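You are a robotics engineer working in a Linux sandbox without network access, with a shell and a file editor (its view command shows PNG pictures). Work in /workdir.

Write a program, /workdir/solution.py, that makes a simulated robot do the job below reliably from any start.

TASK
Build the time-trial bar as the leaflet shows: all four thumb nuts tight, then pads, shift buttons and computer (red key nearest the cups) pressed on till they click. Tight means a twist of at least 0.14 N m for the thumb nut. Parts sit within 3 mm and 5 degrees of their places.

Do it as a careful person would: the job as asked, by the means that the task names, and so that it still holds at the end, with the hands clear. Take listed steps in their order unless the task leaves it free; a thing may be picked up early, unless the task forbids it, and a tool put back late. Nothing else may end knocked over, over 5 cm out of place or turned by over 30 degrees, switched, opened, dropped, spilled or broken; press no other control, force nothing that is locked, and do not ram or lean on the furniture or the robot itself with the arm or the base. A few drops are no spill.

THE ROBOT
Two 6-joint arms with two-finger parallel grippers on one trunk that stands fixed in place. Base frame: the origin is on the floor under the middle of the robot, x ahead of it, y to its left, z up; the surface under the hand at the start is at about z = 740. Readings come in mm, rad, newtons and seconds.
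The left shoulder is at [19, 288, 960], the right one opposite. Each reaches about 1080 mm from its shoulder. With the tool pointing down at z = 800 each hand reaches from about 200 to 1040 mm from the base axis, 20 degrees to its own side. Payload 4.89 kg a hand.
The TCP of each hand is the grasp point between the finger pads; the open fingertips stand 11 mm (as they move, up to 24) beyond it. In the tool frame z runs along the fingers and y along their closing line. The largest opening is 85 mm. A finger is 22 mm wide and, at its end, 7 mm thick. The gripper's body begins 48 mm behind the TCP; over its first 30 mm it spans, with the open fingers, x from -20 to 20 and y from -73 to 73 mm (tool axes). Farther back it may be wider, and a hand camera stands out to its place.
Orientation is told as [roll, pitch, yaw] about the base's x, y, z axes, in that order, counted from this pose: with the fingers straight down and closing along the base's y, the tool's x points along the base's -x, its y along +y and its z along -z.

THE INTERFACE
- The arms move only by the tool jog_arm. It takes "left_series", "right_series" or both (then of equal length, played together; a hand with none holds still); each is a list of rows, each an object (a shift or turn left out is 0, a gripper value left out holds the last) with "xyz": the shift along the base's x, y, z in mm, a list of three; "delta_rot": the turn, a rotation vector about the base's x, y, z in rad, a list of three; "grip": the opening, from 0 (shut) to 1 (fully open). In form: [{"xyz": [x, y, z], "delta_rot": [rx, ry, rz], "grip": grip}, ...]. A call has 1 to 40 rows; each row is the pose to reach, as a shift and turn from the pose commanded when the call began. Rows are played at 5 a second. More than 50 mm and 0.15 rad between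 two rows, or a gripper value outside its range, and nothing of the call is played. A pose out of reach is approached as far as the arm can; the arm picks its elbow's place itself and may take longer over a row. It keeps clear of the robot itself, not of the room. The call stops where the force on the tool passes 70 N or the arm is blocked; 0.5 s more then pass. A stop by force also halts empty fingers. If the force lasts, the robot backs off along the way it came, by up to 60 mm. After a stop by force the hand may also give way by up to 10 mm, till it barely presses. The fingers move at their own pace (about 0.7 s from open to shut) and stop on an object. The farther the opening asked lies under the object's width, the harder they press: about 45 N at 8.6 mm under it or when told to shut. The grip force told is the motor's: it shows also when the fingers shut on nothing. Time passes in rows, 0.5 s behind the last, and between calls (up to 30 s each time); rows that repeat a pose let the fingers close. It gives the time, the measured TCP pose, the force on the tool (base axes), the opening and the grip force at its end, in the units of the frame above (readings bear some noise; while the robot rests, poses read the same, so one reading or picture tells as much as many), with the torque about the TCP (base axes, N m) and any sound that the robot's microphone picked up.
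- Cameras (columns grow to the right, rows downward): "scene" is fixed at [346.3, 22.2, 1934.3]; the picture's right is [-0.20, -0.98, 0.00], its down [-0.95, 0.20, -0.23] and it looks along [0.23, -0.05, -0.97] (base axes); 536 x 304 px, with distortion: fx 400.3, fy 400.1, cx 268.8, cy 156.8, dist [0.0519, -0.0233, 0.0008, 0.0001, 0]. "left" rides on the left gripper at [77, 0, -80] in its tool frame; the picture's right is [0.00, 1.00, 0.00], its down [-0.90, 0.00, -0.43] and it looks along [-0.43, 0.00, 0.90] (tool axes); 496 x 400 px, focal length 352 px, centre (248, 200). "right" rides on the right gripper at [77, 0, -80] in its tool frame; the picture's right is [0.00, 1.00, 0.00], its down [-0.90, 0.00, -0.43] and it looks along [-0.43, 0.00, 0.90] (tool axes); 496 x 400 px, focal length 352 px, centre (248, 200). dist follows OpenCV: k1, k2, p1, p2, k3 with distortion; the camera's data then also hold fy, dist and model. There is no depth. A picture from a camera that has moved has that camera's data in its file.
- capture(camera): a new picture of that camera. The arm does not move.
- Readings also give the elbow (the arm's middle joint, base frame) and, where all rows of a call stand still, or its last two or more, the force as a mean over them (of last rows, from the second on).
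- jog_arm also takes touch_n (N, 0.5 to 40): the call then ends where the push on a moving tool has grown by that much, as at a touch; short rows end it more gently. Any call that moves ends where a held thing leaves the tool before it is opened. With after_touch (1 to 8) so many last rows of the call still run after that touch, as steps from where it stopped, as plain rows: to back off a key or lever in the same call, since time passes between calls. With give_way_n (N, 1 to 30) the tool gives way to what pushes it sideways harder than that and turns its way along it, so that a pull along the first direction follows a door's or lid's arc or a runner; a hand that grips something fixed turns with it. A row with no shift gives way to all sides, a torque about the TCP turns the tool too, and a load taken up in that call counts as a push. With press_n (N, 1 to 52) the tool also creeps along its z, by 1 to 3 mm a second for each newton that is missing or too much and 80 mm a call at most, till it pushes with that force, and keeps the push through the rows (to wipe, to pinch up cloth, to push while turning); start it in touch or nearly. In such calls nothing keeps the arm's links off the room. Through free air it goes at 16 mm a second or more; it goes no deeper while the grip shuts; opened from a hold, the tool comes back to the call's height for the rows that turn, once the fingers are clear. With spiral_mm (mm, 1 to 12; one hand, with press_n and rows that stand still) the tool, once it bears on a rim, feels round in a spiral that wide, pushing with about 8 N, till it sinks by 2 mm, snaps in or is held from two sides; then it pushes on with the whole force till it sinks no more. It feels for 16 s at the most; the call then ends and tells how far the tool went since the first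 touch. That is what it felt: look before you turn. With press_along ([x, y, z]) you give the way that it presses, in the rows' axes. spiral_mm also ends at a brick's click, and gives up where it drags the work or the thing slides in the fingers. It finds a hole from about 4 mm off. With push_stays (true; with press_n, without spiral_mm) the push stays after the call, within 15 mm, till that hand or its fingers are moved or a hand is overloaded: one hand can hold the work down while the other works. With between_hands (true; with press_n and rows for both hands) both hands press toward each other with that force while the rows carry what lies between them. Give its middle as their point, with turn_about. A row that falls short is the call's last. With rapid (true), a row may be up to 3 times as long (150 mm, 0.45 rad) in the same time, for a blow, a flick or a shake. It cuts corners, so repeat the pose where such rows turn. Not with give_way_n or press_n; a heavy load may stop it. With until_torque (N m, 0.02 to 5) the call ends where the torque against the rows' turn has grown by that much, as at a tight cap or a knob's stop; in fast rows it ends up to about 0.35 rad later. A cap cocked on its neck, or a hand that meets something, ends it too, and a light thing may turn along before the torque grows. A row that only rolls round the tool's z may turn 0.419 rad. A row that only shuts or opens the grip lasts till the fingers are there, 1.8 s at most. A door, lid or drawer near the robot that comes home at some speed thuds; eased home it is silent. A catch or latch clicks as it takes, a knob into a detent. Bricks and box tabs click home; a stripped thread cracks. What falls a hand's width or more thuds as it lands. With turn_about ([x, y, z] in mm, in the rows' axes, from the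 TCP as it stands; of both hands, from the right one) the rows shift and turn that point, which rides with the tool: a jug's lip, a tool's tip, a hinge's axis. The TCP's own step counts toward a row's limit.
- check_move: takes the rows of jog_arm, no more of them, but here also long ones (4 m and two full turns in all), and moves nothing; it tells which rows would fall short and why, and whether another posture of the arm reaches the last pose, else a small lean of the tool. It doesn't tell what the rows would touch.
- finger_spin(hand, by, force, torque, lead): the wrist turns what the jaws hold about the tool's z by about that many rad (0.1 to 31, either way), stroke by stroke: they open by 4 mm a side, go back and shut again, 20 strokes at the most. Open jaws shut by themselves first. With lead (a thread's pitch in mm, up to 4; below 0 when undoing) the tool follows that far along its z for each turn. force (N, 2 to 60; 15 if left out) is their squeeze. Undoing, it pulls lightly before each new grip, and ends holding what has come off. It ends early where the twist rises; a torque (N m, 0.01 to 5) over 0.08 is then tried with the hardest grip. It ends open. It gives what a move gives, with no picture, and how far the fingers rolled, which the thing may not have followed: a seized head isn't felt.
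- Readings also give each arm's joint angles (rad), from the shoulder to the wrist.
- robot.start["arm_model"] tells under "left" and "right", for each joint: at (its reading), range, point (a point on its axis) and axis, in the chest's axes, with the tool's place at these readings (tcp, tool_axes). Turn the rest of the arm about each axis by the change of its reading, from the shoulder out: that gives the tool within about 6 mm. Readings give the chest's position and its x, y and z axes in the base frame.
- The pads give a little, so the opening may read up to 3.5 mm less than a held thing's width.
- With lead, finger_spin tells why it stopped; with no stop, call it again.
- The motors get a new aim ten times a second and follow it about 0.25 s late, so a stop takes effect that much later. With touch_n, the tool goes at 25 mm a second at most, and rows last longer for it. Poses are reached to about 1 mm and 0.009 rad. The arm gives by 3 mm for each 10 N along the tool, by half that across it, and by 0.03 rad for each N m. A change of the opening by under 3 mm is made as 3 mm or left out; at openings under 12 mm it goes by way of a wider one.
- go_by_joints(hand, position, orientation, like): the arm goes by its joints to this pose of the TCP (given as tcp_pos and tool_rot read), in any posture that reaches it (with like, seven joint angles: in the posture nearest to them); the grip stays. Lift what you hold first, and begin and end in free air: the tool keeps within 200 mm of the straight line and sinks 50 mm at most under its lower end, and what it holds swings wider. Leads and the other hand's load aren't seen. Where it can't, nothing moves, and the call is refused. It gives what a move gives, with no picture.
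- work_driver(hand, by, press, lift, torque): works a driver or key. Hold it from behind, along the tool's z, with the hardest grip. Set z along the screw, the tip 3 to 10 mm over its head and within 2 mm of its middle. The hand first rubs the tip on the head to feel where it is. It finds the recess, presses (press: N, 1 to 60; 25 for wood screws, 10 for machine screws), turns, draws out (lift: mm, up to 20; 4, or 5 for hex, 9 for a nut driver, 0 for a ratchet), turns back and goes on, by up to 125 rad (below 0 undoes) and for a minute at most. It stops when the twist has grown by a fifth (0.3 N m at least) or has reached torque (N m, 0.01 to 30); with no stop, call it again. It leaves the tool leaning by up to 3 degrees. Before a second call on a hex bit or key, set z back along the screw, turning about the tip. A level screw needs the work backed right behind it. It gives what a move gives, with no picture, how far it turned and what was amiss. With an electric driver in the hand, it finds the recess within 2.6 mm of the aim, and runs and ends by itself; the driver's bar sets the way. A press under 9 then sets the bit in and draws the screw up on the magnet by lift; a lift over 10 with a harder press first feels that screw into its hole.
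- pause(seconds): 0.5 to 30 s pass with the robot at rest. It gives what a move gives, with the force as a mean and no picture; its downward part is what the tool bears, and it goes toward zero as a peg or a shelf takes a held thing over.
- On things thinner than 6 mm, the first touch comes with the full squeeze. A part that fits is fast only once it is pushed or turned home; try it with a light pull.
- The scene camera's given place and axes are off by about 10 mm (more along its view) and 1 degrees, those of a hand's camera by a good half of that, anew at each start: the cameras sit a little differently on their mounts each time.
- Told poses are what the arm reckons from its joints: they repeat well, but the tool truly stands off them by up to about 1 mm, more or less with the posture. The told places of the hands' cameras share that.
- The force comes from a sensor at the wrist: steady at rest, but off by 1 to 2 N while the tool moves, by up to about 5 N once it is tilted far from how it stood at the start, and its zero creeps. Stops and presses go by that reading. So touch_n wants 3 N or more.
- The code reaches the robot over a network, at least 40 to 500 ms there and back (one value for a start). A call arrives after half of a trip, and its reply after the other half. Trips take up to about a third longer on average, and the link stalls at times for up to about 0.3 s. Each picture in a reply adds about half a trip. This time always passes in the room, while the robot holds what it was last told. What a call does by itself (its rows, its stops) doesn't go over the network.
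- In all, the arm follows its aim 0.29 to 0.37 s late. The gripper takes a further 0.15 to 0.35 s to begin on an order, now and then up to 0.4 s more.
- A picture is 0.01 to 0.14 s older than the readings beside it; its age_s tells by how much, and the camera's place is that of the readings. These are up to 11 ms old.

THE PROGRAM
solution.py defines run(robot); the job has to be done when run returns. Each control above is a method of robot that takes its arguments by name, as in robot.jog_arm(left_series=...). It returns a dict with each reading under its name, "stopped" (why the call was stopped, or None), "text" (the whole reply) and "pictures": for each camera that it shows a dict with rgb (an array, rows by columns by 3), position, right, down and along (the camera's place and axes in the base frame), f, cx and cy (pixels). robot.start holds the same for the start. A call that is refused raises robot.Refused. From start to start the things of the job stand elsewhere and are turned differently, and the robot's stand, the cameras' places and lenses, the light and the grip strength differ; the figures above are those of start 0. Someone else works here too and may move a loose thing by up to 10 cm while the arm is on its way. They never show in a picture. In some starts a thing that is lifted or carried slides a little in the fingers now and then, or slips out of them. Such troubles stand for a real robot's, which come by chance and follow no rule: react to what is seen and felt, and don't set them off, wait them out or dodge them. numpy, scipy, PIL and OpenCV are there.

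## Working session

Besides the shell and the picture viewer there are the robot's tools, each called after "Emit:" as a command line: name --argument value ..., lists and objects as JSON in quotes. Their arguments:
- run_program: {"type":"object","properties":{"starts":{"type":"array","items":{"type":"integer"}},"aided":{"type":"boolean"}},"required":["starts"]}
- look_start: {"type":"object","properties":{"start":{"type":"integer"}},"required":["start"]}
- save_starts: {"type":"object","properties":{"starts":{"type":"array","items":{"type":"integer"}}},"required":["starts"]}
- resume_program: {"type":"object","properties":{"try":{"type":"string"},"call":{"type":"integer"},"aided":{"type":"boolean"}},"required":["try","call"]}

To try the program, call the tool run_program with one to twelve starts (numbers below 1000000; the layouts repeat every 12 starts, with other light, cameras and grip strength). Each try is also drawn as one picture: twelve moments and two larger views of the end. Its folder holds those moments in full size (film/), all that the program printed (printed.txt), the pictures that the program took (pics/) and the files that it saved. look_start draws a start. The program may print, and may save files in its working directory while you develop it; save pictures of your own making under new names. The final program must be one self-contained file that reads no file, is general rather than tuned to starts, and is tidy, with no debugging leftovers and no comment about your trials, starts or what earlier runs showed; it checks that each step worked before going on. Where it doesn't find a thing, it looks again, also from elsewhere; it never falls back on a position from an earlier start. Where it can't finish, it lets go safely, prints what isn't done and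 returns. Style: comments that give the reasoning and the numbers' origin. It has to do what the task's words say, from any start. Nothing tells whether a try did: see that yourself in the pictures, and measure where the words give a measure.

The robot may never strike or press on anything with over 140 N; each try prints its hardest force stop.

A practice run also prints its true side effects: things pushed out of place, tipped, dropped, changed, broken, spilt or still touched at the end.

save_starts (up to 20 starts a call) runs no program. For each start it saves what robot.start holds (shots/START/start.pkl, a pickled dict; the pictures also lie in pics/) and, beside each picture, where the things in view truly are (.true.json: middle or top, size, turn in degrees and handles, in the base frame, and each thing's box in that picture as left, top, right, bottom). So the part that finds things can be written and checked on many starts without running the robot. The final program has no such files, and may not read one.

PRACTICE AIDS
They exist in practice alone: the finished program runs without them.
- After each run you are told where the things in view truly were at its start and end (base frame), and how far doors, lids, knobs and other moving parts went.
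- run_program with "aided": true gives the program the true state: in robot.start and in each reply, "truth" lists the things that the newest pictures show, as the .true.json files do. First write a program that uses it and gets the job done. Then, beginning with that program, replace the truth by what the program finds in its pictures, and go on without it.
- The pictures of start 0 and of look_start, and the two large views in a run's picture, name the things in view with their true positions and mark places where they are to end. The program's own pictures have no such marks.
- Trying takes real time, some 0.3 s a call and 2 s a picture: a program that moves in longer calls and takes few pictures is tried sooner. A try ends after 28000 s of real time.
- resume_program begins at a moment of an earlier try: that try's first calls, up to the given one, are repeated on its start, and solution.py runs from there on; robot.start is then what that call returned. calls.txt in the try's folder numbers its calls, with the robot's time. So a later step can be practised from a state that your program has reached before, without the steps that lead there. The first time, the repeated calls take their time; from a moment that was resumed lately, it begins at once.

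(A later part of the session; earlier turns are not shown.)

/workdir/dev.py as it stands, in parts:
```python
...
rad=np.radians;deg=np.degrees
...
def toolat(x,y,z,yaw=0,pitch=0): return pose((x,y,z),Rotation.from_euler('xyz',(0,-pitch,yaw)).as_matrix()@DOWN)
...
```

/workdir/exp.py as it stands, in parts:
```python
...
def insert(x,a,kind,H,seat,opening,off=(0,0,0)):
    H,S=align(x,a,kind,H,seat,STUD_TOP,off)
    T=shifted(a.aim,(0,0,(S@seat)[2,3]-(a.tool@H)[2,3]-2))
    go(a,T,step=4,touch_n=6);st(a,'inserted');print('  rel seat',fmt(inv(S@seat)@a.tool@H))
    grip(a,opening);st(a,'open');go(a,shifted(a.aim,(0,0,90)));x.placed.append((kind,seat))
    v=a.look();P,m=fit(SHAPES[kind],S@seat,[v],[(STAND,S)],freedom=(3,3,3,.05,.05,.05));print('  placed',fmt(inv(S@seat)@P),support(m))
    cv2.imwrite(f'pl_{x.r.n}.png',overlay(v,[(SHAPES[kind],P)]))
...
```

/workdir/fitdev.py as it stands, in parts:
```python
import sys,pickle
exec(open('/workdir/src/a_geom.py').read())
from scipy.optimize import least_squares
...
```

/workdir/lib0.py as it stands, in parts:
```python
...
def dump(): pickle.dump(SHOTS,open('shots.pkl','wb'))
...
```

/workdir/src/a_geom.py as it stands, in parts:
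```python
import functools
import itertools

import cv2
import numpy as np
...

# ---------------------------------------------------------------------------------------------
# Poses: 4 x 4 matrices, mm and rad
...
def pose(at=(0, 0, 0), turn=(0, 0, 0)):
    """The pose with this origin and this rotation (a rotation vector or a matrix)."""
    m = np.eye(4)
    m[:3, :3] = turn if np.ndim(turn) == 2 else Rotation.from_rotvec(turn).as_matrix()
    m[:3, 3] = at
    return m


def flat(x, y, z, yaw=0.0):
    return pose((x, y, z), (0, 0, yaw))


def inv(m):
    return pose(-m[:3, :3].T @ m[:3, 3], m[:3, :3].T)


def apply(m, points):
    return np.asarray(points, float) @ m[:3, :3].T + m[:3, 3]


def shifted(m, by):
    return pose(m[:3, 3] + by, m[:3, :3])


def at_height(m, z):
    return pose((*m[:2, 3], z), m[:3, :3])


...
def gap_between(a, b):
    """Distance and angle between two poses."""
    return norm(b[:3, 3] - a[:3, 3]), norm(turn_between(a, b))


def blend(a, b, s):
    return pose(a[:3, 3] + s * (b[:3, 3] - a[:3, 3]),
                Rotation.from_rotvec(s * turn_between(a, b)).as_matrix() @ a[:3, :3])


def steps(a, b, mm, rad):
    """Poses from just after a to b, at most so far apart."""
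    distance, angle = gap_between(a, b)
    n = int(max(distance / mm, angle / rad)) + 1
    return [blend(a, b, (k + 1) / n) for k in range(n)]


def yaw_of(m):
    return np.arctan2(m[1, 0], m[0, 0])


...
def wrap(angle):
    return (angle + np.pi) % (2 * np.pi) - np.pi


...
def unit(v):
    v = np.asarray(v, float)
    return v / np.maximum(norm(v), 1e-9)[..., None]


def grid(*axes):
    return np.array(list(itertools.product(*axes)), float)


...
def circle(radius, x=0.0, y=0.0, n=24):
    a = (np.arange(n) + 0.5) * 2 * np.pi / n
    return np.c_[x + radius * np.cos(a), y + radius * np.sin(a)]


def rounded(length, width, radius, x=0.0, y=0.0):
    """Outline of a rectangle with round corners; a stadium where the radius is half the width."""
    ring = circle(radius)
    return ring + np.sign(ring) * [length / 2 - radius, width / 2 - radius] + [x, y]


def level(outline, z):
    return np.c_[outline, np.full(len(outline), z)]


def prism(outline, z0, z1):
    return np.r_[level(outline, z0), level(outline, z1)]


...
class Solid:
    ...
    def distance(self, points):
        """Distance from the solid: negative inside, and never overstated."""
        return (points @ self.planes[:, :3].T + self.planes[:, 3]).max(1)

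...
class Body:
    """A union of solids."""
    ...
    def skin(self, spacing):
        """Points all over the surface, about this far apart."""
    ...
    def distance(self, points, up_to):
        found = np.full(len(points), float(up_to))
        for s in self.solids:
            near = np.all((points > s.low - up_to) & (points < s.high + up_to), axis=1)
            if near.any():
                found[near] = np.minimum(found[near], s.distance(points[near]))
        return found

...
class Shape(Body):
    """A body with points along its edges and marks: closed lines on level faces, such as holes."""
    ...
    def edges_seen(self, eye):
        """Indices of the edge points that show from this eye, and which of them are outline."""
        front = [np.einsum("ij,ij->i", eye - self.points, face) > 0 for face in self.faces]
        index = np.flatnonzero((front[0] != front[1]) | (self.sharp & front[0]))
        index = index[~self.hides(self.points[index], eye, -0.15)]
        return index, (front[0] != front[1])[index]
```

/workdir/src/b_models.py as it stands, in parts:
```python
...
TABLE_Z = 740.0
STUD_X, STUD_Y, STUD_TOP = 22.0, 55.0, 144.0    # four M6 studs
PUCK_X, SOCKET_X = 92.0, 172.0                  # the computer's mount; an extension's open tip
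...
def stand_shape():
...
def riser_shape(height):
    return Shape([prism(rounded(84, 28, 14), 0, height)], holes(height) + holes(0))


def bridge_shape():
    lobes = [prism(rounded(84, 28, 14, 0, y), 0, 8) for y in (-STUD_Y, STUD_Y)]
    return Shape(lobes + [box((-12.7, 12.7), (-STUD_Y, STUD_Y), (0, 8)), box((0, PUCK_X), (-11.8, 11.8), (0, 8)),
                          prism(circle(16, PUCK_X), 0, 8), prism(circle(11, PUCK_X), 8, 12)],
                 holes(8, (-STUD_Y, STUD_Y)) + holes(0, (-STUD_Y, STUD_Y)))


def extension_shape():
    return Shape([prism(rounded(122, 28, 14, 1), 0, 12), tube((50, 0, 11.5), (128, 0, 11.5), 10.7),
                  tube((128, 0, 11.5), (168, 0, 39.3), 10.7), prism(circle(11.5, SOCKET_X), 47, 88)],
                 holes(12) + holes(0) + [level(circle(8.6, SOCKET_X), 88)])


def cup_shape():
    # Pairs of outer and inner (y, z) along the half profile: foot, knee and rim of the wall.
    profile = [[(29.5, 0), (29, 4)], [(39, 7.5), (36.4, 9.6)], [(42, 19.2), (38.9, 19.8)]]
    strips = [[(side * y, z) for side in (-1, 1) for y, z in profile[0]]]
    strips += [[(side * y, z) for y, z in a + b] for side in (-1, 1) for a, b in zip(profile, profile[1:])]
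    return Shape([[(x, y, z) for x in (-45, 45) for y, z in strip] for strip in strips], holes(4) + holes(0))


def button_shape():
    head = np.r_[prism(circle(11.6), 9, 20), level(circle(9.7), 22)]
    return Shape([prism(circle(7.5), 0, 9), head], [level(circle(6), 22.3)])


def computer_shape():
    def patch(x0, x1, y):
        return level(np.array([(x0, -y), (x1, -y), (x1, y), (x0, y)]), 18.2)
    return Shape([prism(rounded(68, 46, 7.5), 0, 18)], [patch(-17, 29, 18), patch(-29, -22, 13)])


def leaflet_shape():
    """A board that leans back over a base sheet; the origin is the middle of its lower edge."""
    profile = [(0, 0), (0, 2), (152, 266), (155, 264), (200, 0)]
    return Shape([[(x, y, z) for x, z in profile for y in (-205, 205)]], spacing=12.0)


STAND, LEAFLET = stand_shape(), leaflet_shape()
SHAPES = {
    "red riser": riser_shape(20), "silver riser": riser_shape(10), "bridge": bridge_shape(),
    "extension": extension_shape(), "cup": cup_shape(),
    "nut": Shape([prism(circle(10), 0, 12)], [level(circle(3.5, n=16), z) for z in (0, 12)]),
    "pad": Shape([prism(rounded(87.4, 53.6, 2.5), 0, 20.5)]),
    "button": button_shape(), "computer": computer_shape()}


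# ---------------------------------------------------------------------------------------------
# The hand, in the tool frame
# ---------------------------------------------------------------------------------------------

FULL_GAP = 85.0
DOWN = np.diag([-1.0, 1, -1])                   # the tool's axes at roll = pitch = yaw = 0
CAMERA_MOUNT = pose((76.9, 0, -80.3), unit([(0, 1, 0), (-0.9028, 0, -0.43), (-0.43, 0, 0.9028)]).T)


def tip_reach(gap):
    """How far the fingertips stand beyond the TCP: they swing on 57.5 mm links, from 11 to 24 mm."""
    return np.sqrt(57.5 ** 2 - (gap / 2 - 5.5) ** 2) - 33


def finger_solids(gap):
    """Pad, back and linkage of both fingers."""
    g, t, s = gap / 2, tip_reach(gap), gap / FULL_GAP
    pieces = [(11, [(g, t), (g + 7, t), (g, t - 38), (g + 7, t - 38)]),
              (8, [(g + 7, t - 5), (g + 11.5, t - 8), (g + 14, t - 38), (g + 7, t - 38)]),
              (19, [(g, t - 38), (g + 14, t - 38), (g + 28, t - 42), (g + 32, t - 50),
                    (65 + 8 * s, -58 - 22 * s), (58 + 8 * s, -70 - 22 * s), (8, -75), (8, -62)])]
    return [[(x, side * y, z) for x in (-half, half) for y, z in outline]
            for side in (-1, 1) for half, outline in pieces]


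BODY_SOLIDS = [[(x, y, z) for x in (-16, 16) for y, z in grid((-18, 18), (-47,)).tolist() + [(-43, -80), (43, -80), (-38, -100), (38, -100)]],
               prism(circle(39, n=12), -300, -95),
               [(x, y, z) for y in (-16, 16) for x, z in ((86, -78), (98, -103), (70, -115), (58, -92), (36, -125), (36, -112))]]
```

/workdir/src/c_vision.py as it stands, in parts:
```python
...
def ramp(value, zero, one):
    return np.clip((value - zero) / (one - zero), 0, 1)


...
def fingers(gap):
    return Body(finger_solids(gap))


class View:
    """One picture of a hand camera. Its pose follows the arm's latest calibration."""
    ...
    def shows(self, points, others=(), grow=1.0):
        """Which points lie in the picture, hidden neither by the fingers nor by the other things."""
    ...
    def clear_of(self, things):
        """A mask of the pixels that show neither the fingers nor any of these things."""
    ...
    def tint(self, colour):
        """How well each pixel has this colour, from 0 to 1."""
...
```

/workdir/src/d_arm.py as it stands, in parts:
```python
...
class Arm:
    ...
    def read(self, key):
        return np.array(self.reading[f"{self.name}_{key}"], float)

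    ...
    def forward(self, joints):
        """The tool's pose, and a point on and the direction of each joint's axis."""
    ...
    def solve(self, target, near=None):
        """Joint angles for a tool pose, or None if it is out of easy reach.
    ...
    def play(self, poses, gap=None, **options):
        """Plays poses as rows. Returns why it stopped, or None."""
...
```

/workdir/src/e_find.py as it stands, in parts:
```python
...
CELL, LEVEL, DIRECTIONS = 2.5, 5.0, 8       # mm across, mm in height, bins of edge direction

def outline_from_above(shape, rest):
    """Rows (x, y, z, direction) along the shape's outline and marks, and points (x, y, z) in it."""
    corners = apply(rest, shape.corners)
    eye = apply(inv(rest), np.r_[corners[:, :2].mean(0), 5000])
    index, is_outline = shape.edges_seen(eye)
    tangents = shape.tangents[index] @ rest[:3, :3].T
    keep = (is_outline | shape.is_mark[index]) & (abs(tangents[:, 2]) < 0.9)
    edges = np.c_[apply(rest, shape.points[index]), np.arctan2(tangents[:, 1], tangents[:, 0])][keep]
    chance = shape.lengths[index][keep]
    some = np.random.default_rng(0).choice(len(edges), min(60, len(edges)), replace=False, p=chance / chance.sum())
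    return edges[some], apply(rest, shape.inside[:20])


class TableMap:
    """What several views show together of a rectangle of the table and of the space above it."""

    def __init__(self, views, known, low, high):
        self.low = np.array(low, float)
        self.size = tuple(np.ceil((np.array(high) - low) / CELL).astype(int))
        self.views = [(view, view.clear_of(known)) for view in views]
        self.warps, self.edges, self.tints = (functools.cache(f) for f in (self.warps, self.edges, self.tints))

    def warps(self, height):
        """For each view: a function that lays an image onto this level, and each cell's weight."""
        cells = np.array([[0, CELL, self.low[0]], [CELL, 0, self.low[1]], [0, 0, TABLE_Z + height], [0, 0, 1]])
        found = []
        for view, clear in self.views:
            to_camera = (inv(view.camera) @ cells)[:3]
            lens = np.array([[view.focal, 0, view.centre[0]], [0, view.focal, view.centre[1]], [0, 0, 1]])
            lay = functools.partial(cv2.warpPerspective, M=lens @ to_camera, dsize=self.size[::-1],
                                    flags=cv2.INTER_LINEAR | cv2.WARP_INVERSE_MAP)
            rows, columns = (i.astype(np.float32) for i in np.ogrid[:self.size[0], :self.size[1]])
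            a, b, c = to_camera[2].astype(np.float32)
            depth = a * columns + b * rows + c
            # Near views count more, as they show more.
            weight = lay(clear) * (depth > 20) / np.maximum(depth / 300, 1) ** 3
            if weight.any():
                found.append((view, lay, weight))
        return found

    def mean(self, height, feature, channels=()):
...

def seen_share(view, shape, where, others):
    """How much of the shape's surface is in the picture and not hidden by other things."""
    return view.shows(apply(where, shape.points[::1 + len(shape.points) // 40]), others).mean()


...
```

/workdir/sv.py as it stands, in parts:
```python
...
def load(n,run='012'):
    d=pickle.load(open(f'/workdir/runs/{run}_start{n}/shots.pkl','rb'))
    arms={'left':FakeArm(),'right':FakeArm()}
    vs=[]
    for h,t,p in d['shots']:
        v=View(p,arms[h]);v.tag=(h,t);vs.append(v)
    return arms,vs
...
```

```bash
cd /workdir; python - <<'E'
s=open('src/a_geom.py').read()
s=s.replace("import itertools\n","import itertools\nfrom typing import NamedTuple\n")
open('src/a_geom.py','w').write(s)
s=open('src/b_models.py').read()
a=s.index('STAND, LEAFLET = ');b=s.index('# ------',a)
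s=s[:a]+'''STAND, LEAFLET = stand_shape(), leaflet_shape()


class Hold(NamedTuple):
    """A place to pinch a part, in the part's frame."""
    centre: tuple
    axis: tuple             # the fingers close along it
    width: float
    bite: float             # how far the fingertips reach past the centre
    seats: bool = False     # whether the part can go onto its seat in this hold


def across(xs, z, width, bite, y=0.0):
    """Holds across a part that runs along x, the best first."""
    return [Hold((x, y, z), (0, 1, 0), width, bite) for x in xs]


def around(x, z, width, bite):
    """Holds on a round part."""
    return [Hold((x, 0, z), (-np.sin(a), np.cos(a), 0), width, bite) for a in np.radians(range(0, 180, 30))]


def seating(holds):
    return [hold._replace(seats=True) for hold in holds]


def cup_holds(xs):
    """A cup is as wide as the open hand, so it is taken by one wall, which leans out by 14.4 degrees."""
    return [Hold((x, side * 39.1, 15), (0, side * 0.9686, -0.2487), 3, 4) for x in xs for side in (1, -1)]


class Kind:
    """One sort of part. Seats and heights are in the stand's frame."""

    def __init__(self, name, shape, colour, symmetry, seats, fastening, entry, holds):
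        self.name, self.shape, self.colour, self.holds = name, shape, colour, holds
        self.symmetry = symmetry        # in how many turns about its z it looks alike; 12 for round
        self.seats = [pose(seat) for seat in seats]
        self.fastening = fastening
        self.entry = entry              # the height of its underside where it meets studs, socket or rim
        self.skin = shape.skin(5.0)

    def alike(self, where):
        return [where @ flat(0, 0, 0, 2 * np.pi * k / self.symmetry) for k in range(self.symmetry)]


def pair(z, x=0.0):
    return [(x, STUD_Y, z), (x, -STUD_Y, z)]


# In the order of the leaflet's steps. Each seat lies on top of the part before.
KINDS = [
    Kind("red riser", riser_shape(20), "red", 2, pair(80), "stack", STUD_TOP,
         seating(across((0,), 10, 28, 6)) + across((-20, 20), 10, 28, 6)),
    Kind("silver riser", riser_shape(10), "silver", 2, pair(100), "stack", STUD_TOP,
         seating(across((0,), 5, 28, 3)) + across((-20, 20), 5, 28, 3)),
    Kind("bridge", bridge_shape(), "blue", 1, [(0, 0, 110)], "stack", STUD_TOP,
         seating(across((30, 45), 4, 23.6, 2.5)) + across((60,), 4, 23.6, 2.5) + around(PUCK_X, 4, 32, 2.5)[:1]
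         + [hold for y in (-STUD_Y, STUD_Y) for hold in across((28, -28), 4, 28, 2.5, y)]),
    Kind("extension", extension_shape(), "black", 1, pair(118), "stack", STUD_TOP,
         seating(across((38,), 6, 28, 3.5)) + across((80, 112), 11.5, 21.4, 7) + across((5, -30), 6, 28, 3.5)
         + around(SOCKET_X, 70, 23, 10)),
    Kind("cup", cup_shape(), "white", 2, pair(130), "stack", STUD_TOP, seating(cup_holds((0,))) + cup_holds((-28, 28))),
    Kind("thumb nut", Shape([prism(circle(10), 0, 12)], [level(circle(3.5, n=16), z) for z in (0, 12)]),
         "yellow", 12, pair(134, -STUD_X) + pair(134, STUD_X), "screw", STUD_TOP, seating(around(0, 7, 20, 3.5))),
    Kind("pad", Shape([prism(rounded(87.4, 53.6, 2.5), 0, 20.5)]), "dark", 2, pair(134), "click", 150,
         seating(across((0,), 15, 53.6, 4)) + across((-25, 25), 12, 53.6, 6)),
    Kind("shift button", button_shape(), "orange", 12, pair(197, SOCKET_X), "click", 206,
         seating(around(0, 15, 23.2, 4))),
    Kind("computer", computer_shape(), "any", 1, [(PUCK_X, 0, 118)], "click", 122,
         seating(across((0,), 11, 46, 5)) + across((-15, 15), 11, 46, 5))]


'''+s[b:]
open('src/b_models.py','w').write(s)
E
cat > src/f_plan.py <<'E'


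# ---------------------------------------------------------------------------------------------
# Planning: where the hand, what it holds and the arm's links keep clear of everything
# ---------------------------------------------------------------------------------------------

LINK_RADIUS = 70.0      # the wrist's housings stand out about that far from the joints
NEAR, WIDE = 4.0, 15.0  # room to keep in slow straight moves, and in fast ones
OVERHEAD = TABLE_Z + 240        # with the TCP at this height the hand clears all that is built


@functools.cache
def hand_skin(gap):
    solids = finger_solids(gap)
    return np.r_[Body(solids[:2] + solids[3:5]).skin(4), Body(solids[2::3]).skin(7), Body(BODY_SOLIDS).skin(11)]


class Load:
    """Points on the hand at one opening and on the part that it holds, in the tool frame."""

    def __init__(self, gap, kind=None, held=None):
        self.gap = gap
        self.points = hand_skin(round(gap))
        # The hand's body is modelled more coarsely than the fingers, so it gets more room.
        self.slack = 4 * ramp(-self.points[:, 2], 10, 100)
        if kind:
            self.points = np.r_[self.points, apply(held, kind.skin)]
            self.slack = np.r_[self.slack, np.zeros(len(kind.skin))]

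    def over_table(self, tool):
        return (apply(tool, self.points)[:, 2] - self.slack).min() - TABLE_Z


def room_around(points, slack, things, up_to):
    """The least distance from the points to the things, less each point's slack; up_to at most."""
    least, reach = up_to, up_to + slack.max()
    low, high = points.min(0) - reach, points.max(0) + reach
    for body, where in things:
        bounds = apply(where, body.bounds)
        a, b = bounds.min(0), bounds.max(0)
        if np.all(a < high) and np.all(b > low):
            near = np.all((points > a - reach) & (points < b + reach), axis=1)
            if near.any():
                least = min(least, (body.distance(apply(inv(where), points[near]), reach) - slack[near]).min())
    return least


def swing(a, b, turn):
    """Rows from a to b that go round the vertical by this angle, which may be the long way."""
    back = flat(0, 0, 0, -turn) @ b
    n = int(max(gap_between(a, b)[0] / (0.8 * ROW_MM), (abs(turn) + gap_between(a, back)[1]) / ROW_RAD)) + 1
    return [pose(blend(a, b, s)[:3, 3], (flat(0, 0, 0, s * turn) @ blend(a, back, s))[:3, :3])
            for s in np.arange(1, n + 1) / n]


class Space:
    """The room that one arm has among some things."""

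    def __init__(self, arm, things):
        self.arm, self.things = arm, things

    def room(self, tools, load):
        points = np.vstack([apply(tool, load.points) for tool in tools])
        return room_around(points, np.tile(load.slack, len(tools)), self.things, WIDE + 1)

    def posture(self, tools, near=None):
        """The joint angles at the last of these poses, or None if the arm can't pass through them all."""
        for tool in tools:
            near = self.arm.solve(tool, near)
            if near is None:
                return None
            elbow, wrist, knuckle = self.arm.forward(near)[1][2:5]
            links = np.r_[np.linspace(elbow, wrist, 7), [knuckle]]
            if (links[:, 2].min() < TABLE_Z + LINK_RADIUS
                    or room_around(links, np.full(len(links), LINK_RADIUS), self.things, 1.0) < 0):
                return None
        return near

    def straight(self, start, end, load, need):
        return self.room(steps(start, end, 9, 0.05), load) >= need and self.posture([end]) is not None

    def way_out(self, tool, load, moves):
        """The first of these moves (each a list of shifts) after which the hand can rise freely.

        Returns its waypoints, or None. Where the hand starts tight, it only must not get tighter.
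        """
        need = min(NEAR, self.room([tool], load) - 0.5)
        for shifts in moves:
            path = [tool] + [shifted(tool, by) for by in np.cumsum(shifts, axis=0)]
            top = at_height(path[-1], max(OVERHEAD, path[-1][2, 3]))
            if (all(self.straight(a, b, load, need) for a, b in zip(path, path[1:]))
                    and self.straight(path[-1], top, load, NEAR)):
                return path[1:]
        return None

    def route(self, goal, load):
        """Rows from the arm's pose to the goal: up as little as will do, across, and down."""
        arm, start = self.arm, self.arm.aim
        there = self.posture([goal])
        if there is None:
            return None
        # The wrist can't roll all the way round, so the joints tell which way to turn.
        by_joints = ((there - arm.joints) * arm.axes[:, 2])[[0, 5]].sum()
        turn = by_joints + wrap(yaw_of(goal) - yaw_of(start) - by_joints)
        for height in np.arange(max(start[2, 3], goal[2, 3]), TABLE_Z + 500, 30):
            a, b = at_height(start, height), at_height(goal, height)
            across = swing(a, b, turn)
            if (min(load.over_table(a), load.over_table(b)) > WIDE and self.room([a, *across], load) > WIDE
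                    and self.posture(across[::-3][::-1], arm.joints) is not None):
                # The arm lags by 0.3 s and would cut the corners, so they are held for two rows.
                up = steps(start, a, ROW_MM, ROW_RAD) + [a] if height > start[2, 3] + 1 else []
                down = [b] + steps(at_height(b, height + 1), goal, ROW_MM, ROW_RAD) if height > goal[2, 3] + 1 else []
                return up + across + [b] * bool(down) + down
        return None


def backwards(tool):
    """Moves that draw the hand back along its fingers."""
    return [[-length * tool[:3, 2]] for length in (70, 110, 160)]


def lifts(tool):
    """Moves that take a part off the table: up, back, or just off the table and out sideways."""
    sideways = [[(0, 0, 5), (length * np.cos(a), length * np.sin(a), 0), (0, 0, 30)]
                for length in (15, 30, 50, 80, 120) for a in np.radians(range(0, 360, 30))]
    return [[(0, 0, 35)], *backwards(tool), *sideways]


def grasps(kind, where):
    """Tool poses that pinch a part which lies so, each with its hold and its pitch about the closing line."""
    for hold in kind.holds:
        centre, axis = apply(where, hold.centre), where[:3, :3] @ hold.axis
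        if abs(axis[2]) > 0.4:
            continue
        for y, pitch in itertools.product((axis, -axis), np.radians((0, 12, -12, 24, -24, 36, -36, 48, -48, 58, -58))):
            z = Rotation.from_rotvec(pitch * y).apply(unit(y[2] * y - [0, 0, 1]))
            x = np.cross(y, z)
            # A leaning finger is lowest at one corner; the pinch moves there, 7 of its 11 mm off the middle.
            tip = centre + hold.bite * z + 7 * np.clip(x[2] / 0.6, -1, 1) * x
            tip[2] = max(tip[2], TABLE_Z + 1.5 + 11 * abs(x[2]) + 16 * abs(y[2]))
            yield pose(tip - tip_reach(hold.width) * z, np.c_[x, y, z]), hold, abs(pitch)


def viewpoints(target, distance):
    """Tool poses from which the camera has the target this far ahead, just under the fingertips."""
    in_tool = apply(CAMERA_MOUNT, distance * unit((0, 0.1, 1)))
    for pitch, yaw in itertools.product(np.radians((0, -20, 25)), np.radians(range(0, 360, 45))):
        axes = Rotation.from_euler("yz", (-pitch, yaw)).as_matrix() @ DOWN
        yield pose(target - axes @ in_tool, axes)
E
python - <<'E'
s=open('/workdir/src/e_find.py').read()
a=s.index('def outline_from_above');b=s.index('def seen_share')
s=s[:a]+'''def outline_from_above(shape, rest):
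    """Rows (x, y, z, direction) along the shape's outline and marks, and points (x, y, z) in it."""
    corners = apply(rest, shape.corners)
    eye = apply(inv(rest), np.r_[corners[:, :2].mean(0), 5000])
    index, is_outline = shape.edges_seen(eye)
    tangents = shape.tangents[index] @ rest[:3, :3].T
    keep = (is_outline | shape.is_mark[index]) & (abs(tangents[:, 2]) < 0.9)
    edges = np.c_[apply(rest, shape.points[index]), np.arctan2(tangents[:, 1], tangents[:, 0])][keep]
    chance = shape.lengths[index][keep]
    some = np.random.default_rng(0).choice(len(edges), min(60, len(edges)), replace=False, p=chance / chance.sum())
    return edges[some], apply(rest, shape.inside[:20])


class TableMap:
    """What several views show together of a rectangle of the table and of the space above it."""

    def __init__(self, views, known, low, high):
        self.low = np.array(low, float)
        self.size = tuple(np.ceil((np.array(high) - low) / CELL).astype(int))
        self.views = [(view, view.clear_of(known)) for view in views]
        self.cache = {}

    def layers(self, height):
        """For each view: a function that lays an image onto this level, where it is seen, and how far off."""
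        cells = np.array([[0, CELL, self.low[0]], [CELL, 0, self.low[1]], [0, 0, TABLE_Z + height], [0, 0, 1]])
        rows, columns = (i.astype(np.float32) for i in np.ogrid[:self.size[0], :self.size[1]])
        for view, clear in self.views:
            to_camera = (inv(view.camera) @ cells)[:3]
            lens = np.array([[view.focal, 0, view.centre[0]], [0, view.focal, view.centre[1]], [0, 0, 1]])
            lay = functools.partial(cv2.warpPerspective, M=lens @ to_camera, dsize=self.size[::-1],
                                    flags=cv2.INTER_LINEAR | cv2.WARP_INVERSE_MAP)
            a, b, c = to_camera[2].astype(np.float32)
            depth = a * columns + b * rows + c
            seen = lay(clear) * (depth > 20)
            if seen.any():
                yield view, lay, seen, depth

    def mean(self, height, feature, channels=()):
        """A feature's mean over the views; near ones count more, as they show more."""
        total, weights = np.zeros(channels + self.size, np.float32), np.full(self.size, 0.02, np.float32)
        for view, lay, seen, depth in self.layers(height):
            weight = seen / np.maximum(depth / 300, 1) ** 3
            total += weight * feature(view, lay)
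            weights += weight
        return total / weights

    def edges(self, height):
        """For each direction, how clearly the views agree on an edge that runs that way."""
        def doubled_angle(view, lay):
            image = lay(np.log(view.tone + 0.15))
            dx, dy = (cv2.Sobel(image, -1, *order, scale=1 / 8) for order in ((0, 1), (1, 0)))
            add = np.ones((1, 3), np.float32)
            a, b = cv2.transform(dy * dy - dx * dx, add), cv2.transform(-2 * dx * dy, add)
            return np.array([a, b]) / (np.hypot(a, b) + 0.003)    # half weight at 3 % a cell: above soft shadows
        if height not in self.cache:
            a, b = self.mean(height, doubled_angle, (2,))
            angles = 2 * np.pi * np.arange(DIRECTIONS, dtype=np.float32) / DIRECTIONS
            self.cache[height] = [cv2.GaussianBlur(np.maximum(a * np.cos(t) + b * np.sin(t), 0), (0, 0), 0.6)
                                  for t in angles]
        return self.cache[height]

    def tints(self, height, colour):
        if (height, colour) not in self.cache:
            self.cache[height, colour] = self.mean(height, lambda view, lay: lay(view.tint(colour)))
        return self.cache[height, colour]

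    def along(self, images, points, yaw):
        """The mean over these points, each in its own image, for every place of the origin."""
        total = np.zeros(self.size, np.float32)
        for image, shift in zip(images, (apply(flat(0, 0, 0, yaw), points[:, :3])[:, :2] / CELL).round().astype(int)):
            if np.all(abs(shift) < self.size):
                target = tuple(slice(max(0, -s), n - max(0, s)) for s, n in zip(shift, self.size))
                total[target] += image[tuple(slice(max(0, s), n - max(0, -s)) for s, n in zip(shift, self.size))]
        return total / len(points)

    def search(self, shape, rest, colour, yaws, count):
        """The poses on the table at which outline and colour suit the shape best, with their scores."""
        edges, inside = outline_from_above(shape, rest)
        step = LEVEL if np.ptp(edges[:, 2]) < 100 else 4 * LEVEL
        tints = [self.tints(2 * step * round(z / step / 2), colour) for z in inside[:, 2]]
        # Both long sides have to show: one alone could be any straight edge.
        sides = np.array_split(edges[edges[:, 1].argsort()], 2)
        best, best_yaw = np.zeros(self.size, np.float32), np.zeros(self.size)
        for yaw in yaws:
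            score = self.along(tints, inside, yaw)
            for side in sides:
                fields = [self.edges(step * round(z / step))[round((direction + yaw) / np.pi * DIRECTIONS) % DIRECTIONS]
                          for z, direction in side[:, 2:]]
                score *= np.sqrt(self.along(fields, side, yaw))
            best_yaw[score > best] = yaw
            np.maximum(best, score, out=best)
        peaks = np.argwhere((best == cv2.dilate(best, np.ones((9, 9)))) & (best > 0.08))
        peaks = sorted(map(tuple, peaks), key=lambda cell: -best[cell])[:count]
        return [(float(best[cell]), flat(*(self.low + CELL * np.array(cell)), TABLE_Z, best_yaw[cell]) @ rest)
                for cell in peaks]

    def long_line(self, axis, span, search):
        """Where, within search, an edge of the table lies that crosses this axis; None if none shows.

        Looks along the stretch of the other axis given by span, and allows for a skew of 2 degrees.
        """
        field = np.moveaxis(self.edges(0)[0 if axis else DIRECTIONS // 2], axis, 0)
        seen = np.moveaxis(self.mean(0, lambda view, lay: 1) > 0.5, axis, 0)
        places, others = (self.low[i] + CELL * np.arange(self.size[i]) for i in (axis, 1 - axis))
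        columns = np.flatnonzero((others > span[0]) & (others < span[1]))
        best = np.zeros(len(places))
        for skew in np.radians(np.arange(-2, 2.1, 0.5)):
            rows = np.arange(len(places))[:, None] + np.round(skew * (columns - columns.mean())).astype(int)
            rows = np.clip(rows, 0, len(places) - 1)
            best = np.maximum(best, field[rows, columns].sum(1) / np.maximum(seen[rows, columns].sum(1), 500 / CELL))
        best *= (places > min(search)) & (places < max(search))
        # A wall's foot has a second edge just behind, that of its shadow; take the nearer one.
        strong = places[best > max(0.36, 0.7 * best.max())]
        self.debug = best.max(), np.sort(best[abs(places - places[best.argmax()]) > 40])[-1]
        return strong[abs(strong - search[0]).argmin()] if len(strong) else None

    def clutter(self, low, high):
        """Solids round whatever stands between these corners and is not known.

        A place is taken if at least two views show it and next to none shows bare table behind it.
        """
        heights = np.arange(2, 300, 10)
        cells = self.low + CELL * np.moveaxis(np.indices(self.size), 0, 2)[::2, ::2]
        taken = np.zeros((*cells.shape[:2], len(heights)), bool)
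        for k, height in enumerate(heights):
            views, bare = np.zeros((2, *self.size), np.float32)
            for view, lay, seen, _ in self.layers(height):
                views += seen
                bare += seen * lay(view.bare.astype(np.float32))
            taken[..., k] = ((views > 1.5) & (bare < 0.15 * views))[::2, ::2] & np.all((cells > low) & (cells < high), 2)
        # Thin shreds are shadows and the like, and nothing floats.
        taken = ndimage.binary_opening(taken, np.ones((3, 3, 1)))
        labels = ndimage.label(taken)[0]
        index = np.argwhere(taken & np.isin(labels, labels[..., 0]))
        points = np.c_[cells[index[:, 0], index[:, 1]], TABLE_Z + heights[index[:, 2]] + 5]
        # One hull for each thing and each 60 mm square, so that none swallows a part beside it.
        group = np.unique(np.c_[labels[tuple(index.T)], index[:, :2] // 12], axis=0, return_inverse=True)[1].ravel()
        spread = grid((-1, 1), (-1, 1), (-10, 0))
        return [(points[group == g, None] + spread).reshape(-1, 3) for g in np.unique(group)]


'''+s[b:]
open('/workdir/src/e_find.py','w').write(s)
E
cat > solution.py <<'E'
import sys;sys.path.insert(0,'/workdir')
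from dev import *
def go(a,T):
    rows=Space(a,[]).route(T,Load(85))
    if rows is None: print('no route',T[:3,3]);return False
    r=a.play(rows,85)
    if r: print('STOP',r)
    return True
def run(robot):
    A=[Arm(robot,n) for n in('left','right')];shots=[]
    park=lambda a:go(a,toolat(300,280*a.side,1200))
    for a in A: park(a)
    def snap(a,t):
        p=robot.capture(camera=a.name)['pictures'][a.name];shots.append((a.name,t,dict(p)));return View(p,a)
    V=[]
    for a in A:
        s=a.side
        for i,(x,y,yaw) in enumerate([(380,200,0),(430,260,90),(760,260,90),(640,150,0),(760,260,-90),(740,120,-160),(480,270,-90)]):
            if go(a,toolat(x,y*s,1080,rad(yaw*s))):V.append(snap(a,i))
        park(a)
    M=TableMap(V,[],(350,-350),(950,350))
    c=M.search(STAND,np.eye(4),'black',rad(np.arange(-30,31,3)),3);S=c[0][1]
    for a in A:
        s=a.side
        for i,(p,yaw) in enumerate((((-60,0,320),0),((60,0,220),90),((60,0,220),0),((60,0,220),-90))):
            if go(a,toolat(*apply(S,p),rad(yaw))):snap(a,7+i)
        go(a,toolat(S[0,3]-60,S[1,3],1060))
        y=S[1,3]+597-200 if s>0 else -540
        for i,(x,yaw) in enumerate(((740,0),(420,0))):
            if go(a,toolat(x,y,1080,rad(yaw))):snap(a,11+i)
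        park(a)
    pickle.dump(dict(shots=shots,model=robot.start['arm_model']),open('shots.pkl','wb'))
E
cat > t26.py <<'E'
from sv import *
for n in (1,9):
    arms,vs=load(n,'014');t0=time.time()
    M=TableMap([v for v in vs if v.tag[1]<7],[],(350,-350),(950,350))
    c=M.search(STAND,np.eye(4),'black',rad(np.arange(-30,31,3)),3);print([round(s,2) for s,_ in c],time.time()-t0)
t0=time.time();print(len(Load(85).points),time.time()-t0)
class R: start=pickle.load(open('shots/3/start.pkl','rb'))
for h in('left','right'):
    a=Arm(R,h);t0=time.time();r=Space(a,[]).route(toolat(430,260*a.side,1080,rad(90*a.side)),Load(85));print(len(r),time.time()-t0)
E
python t26.py
```

```text
[0.37, 0.19, 0.1] 0.47606611251831055
[0.34, 0.14, 0.14] 0.38813328742980957
1725 0.015187263488769531
15 0.005960702896118164
15 0.005330085754394531
```

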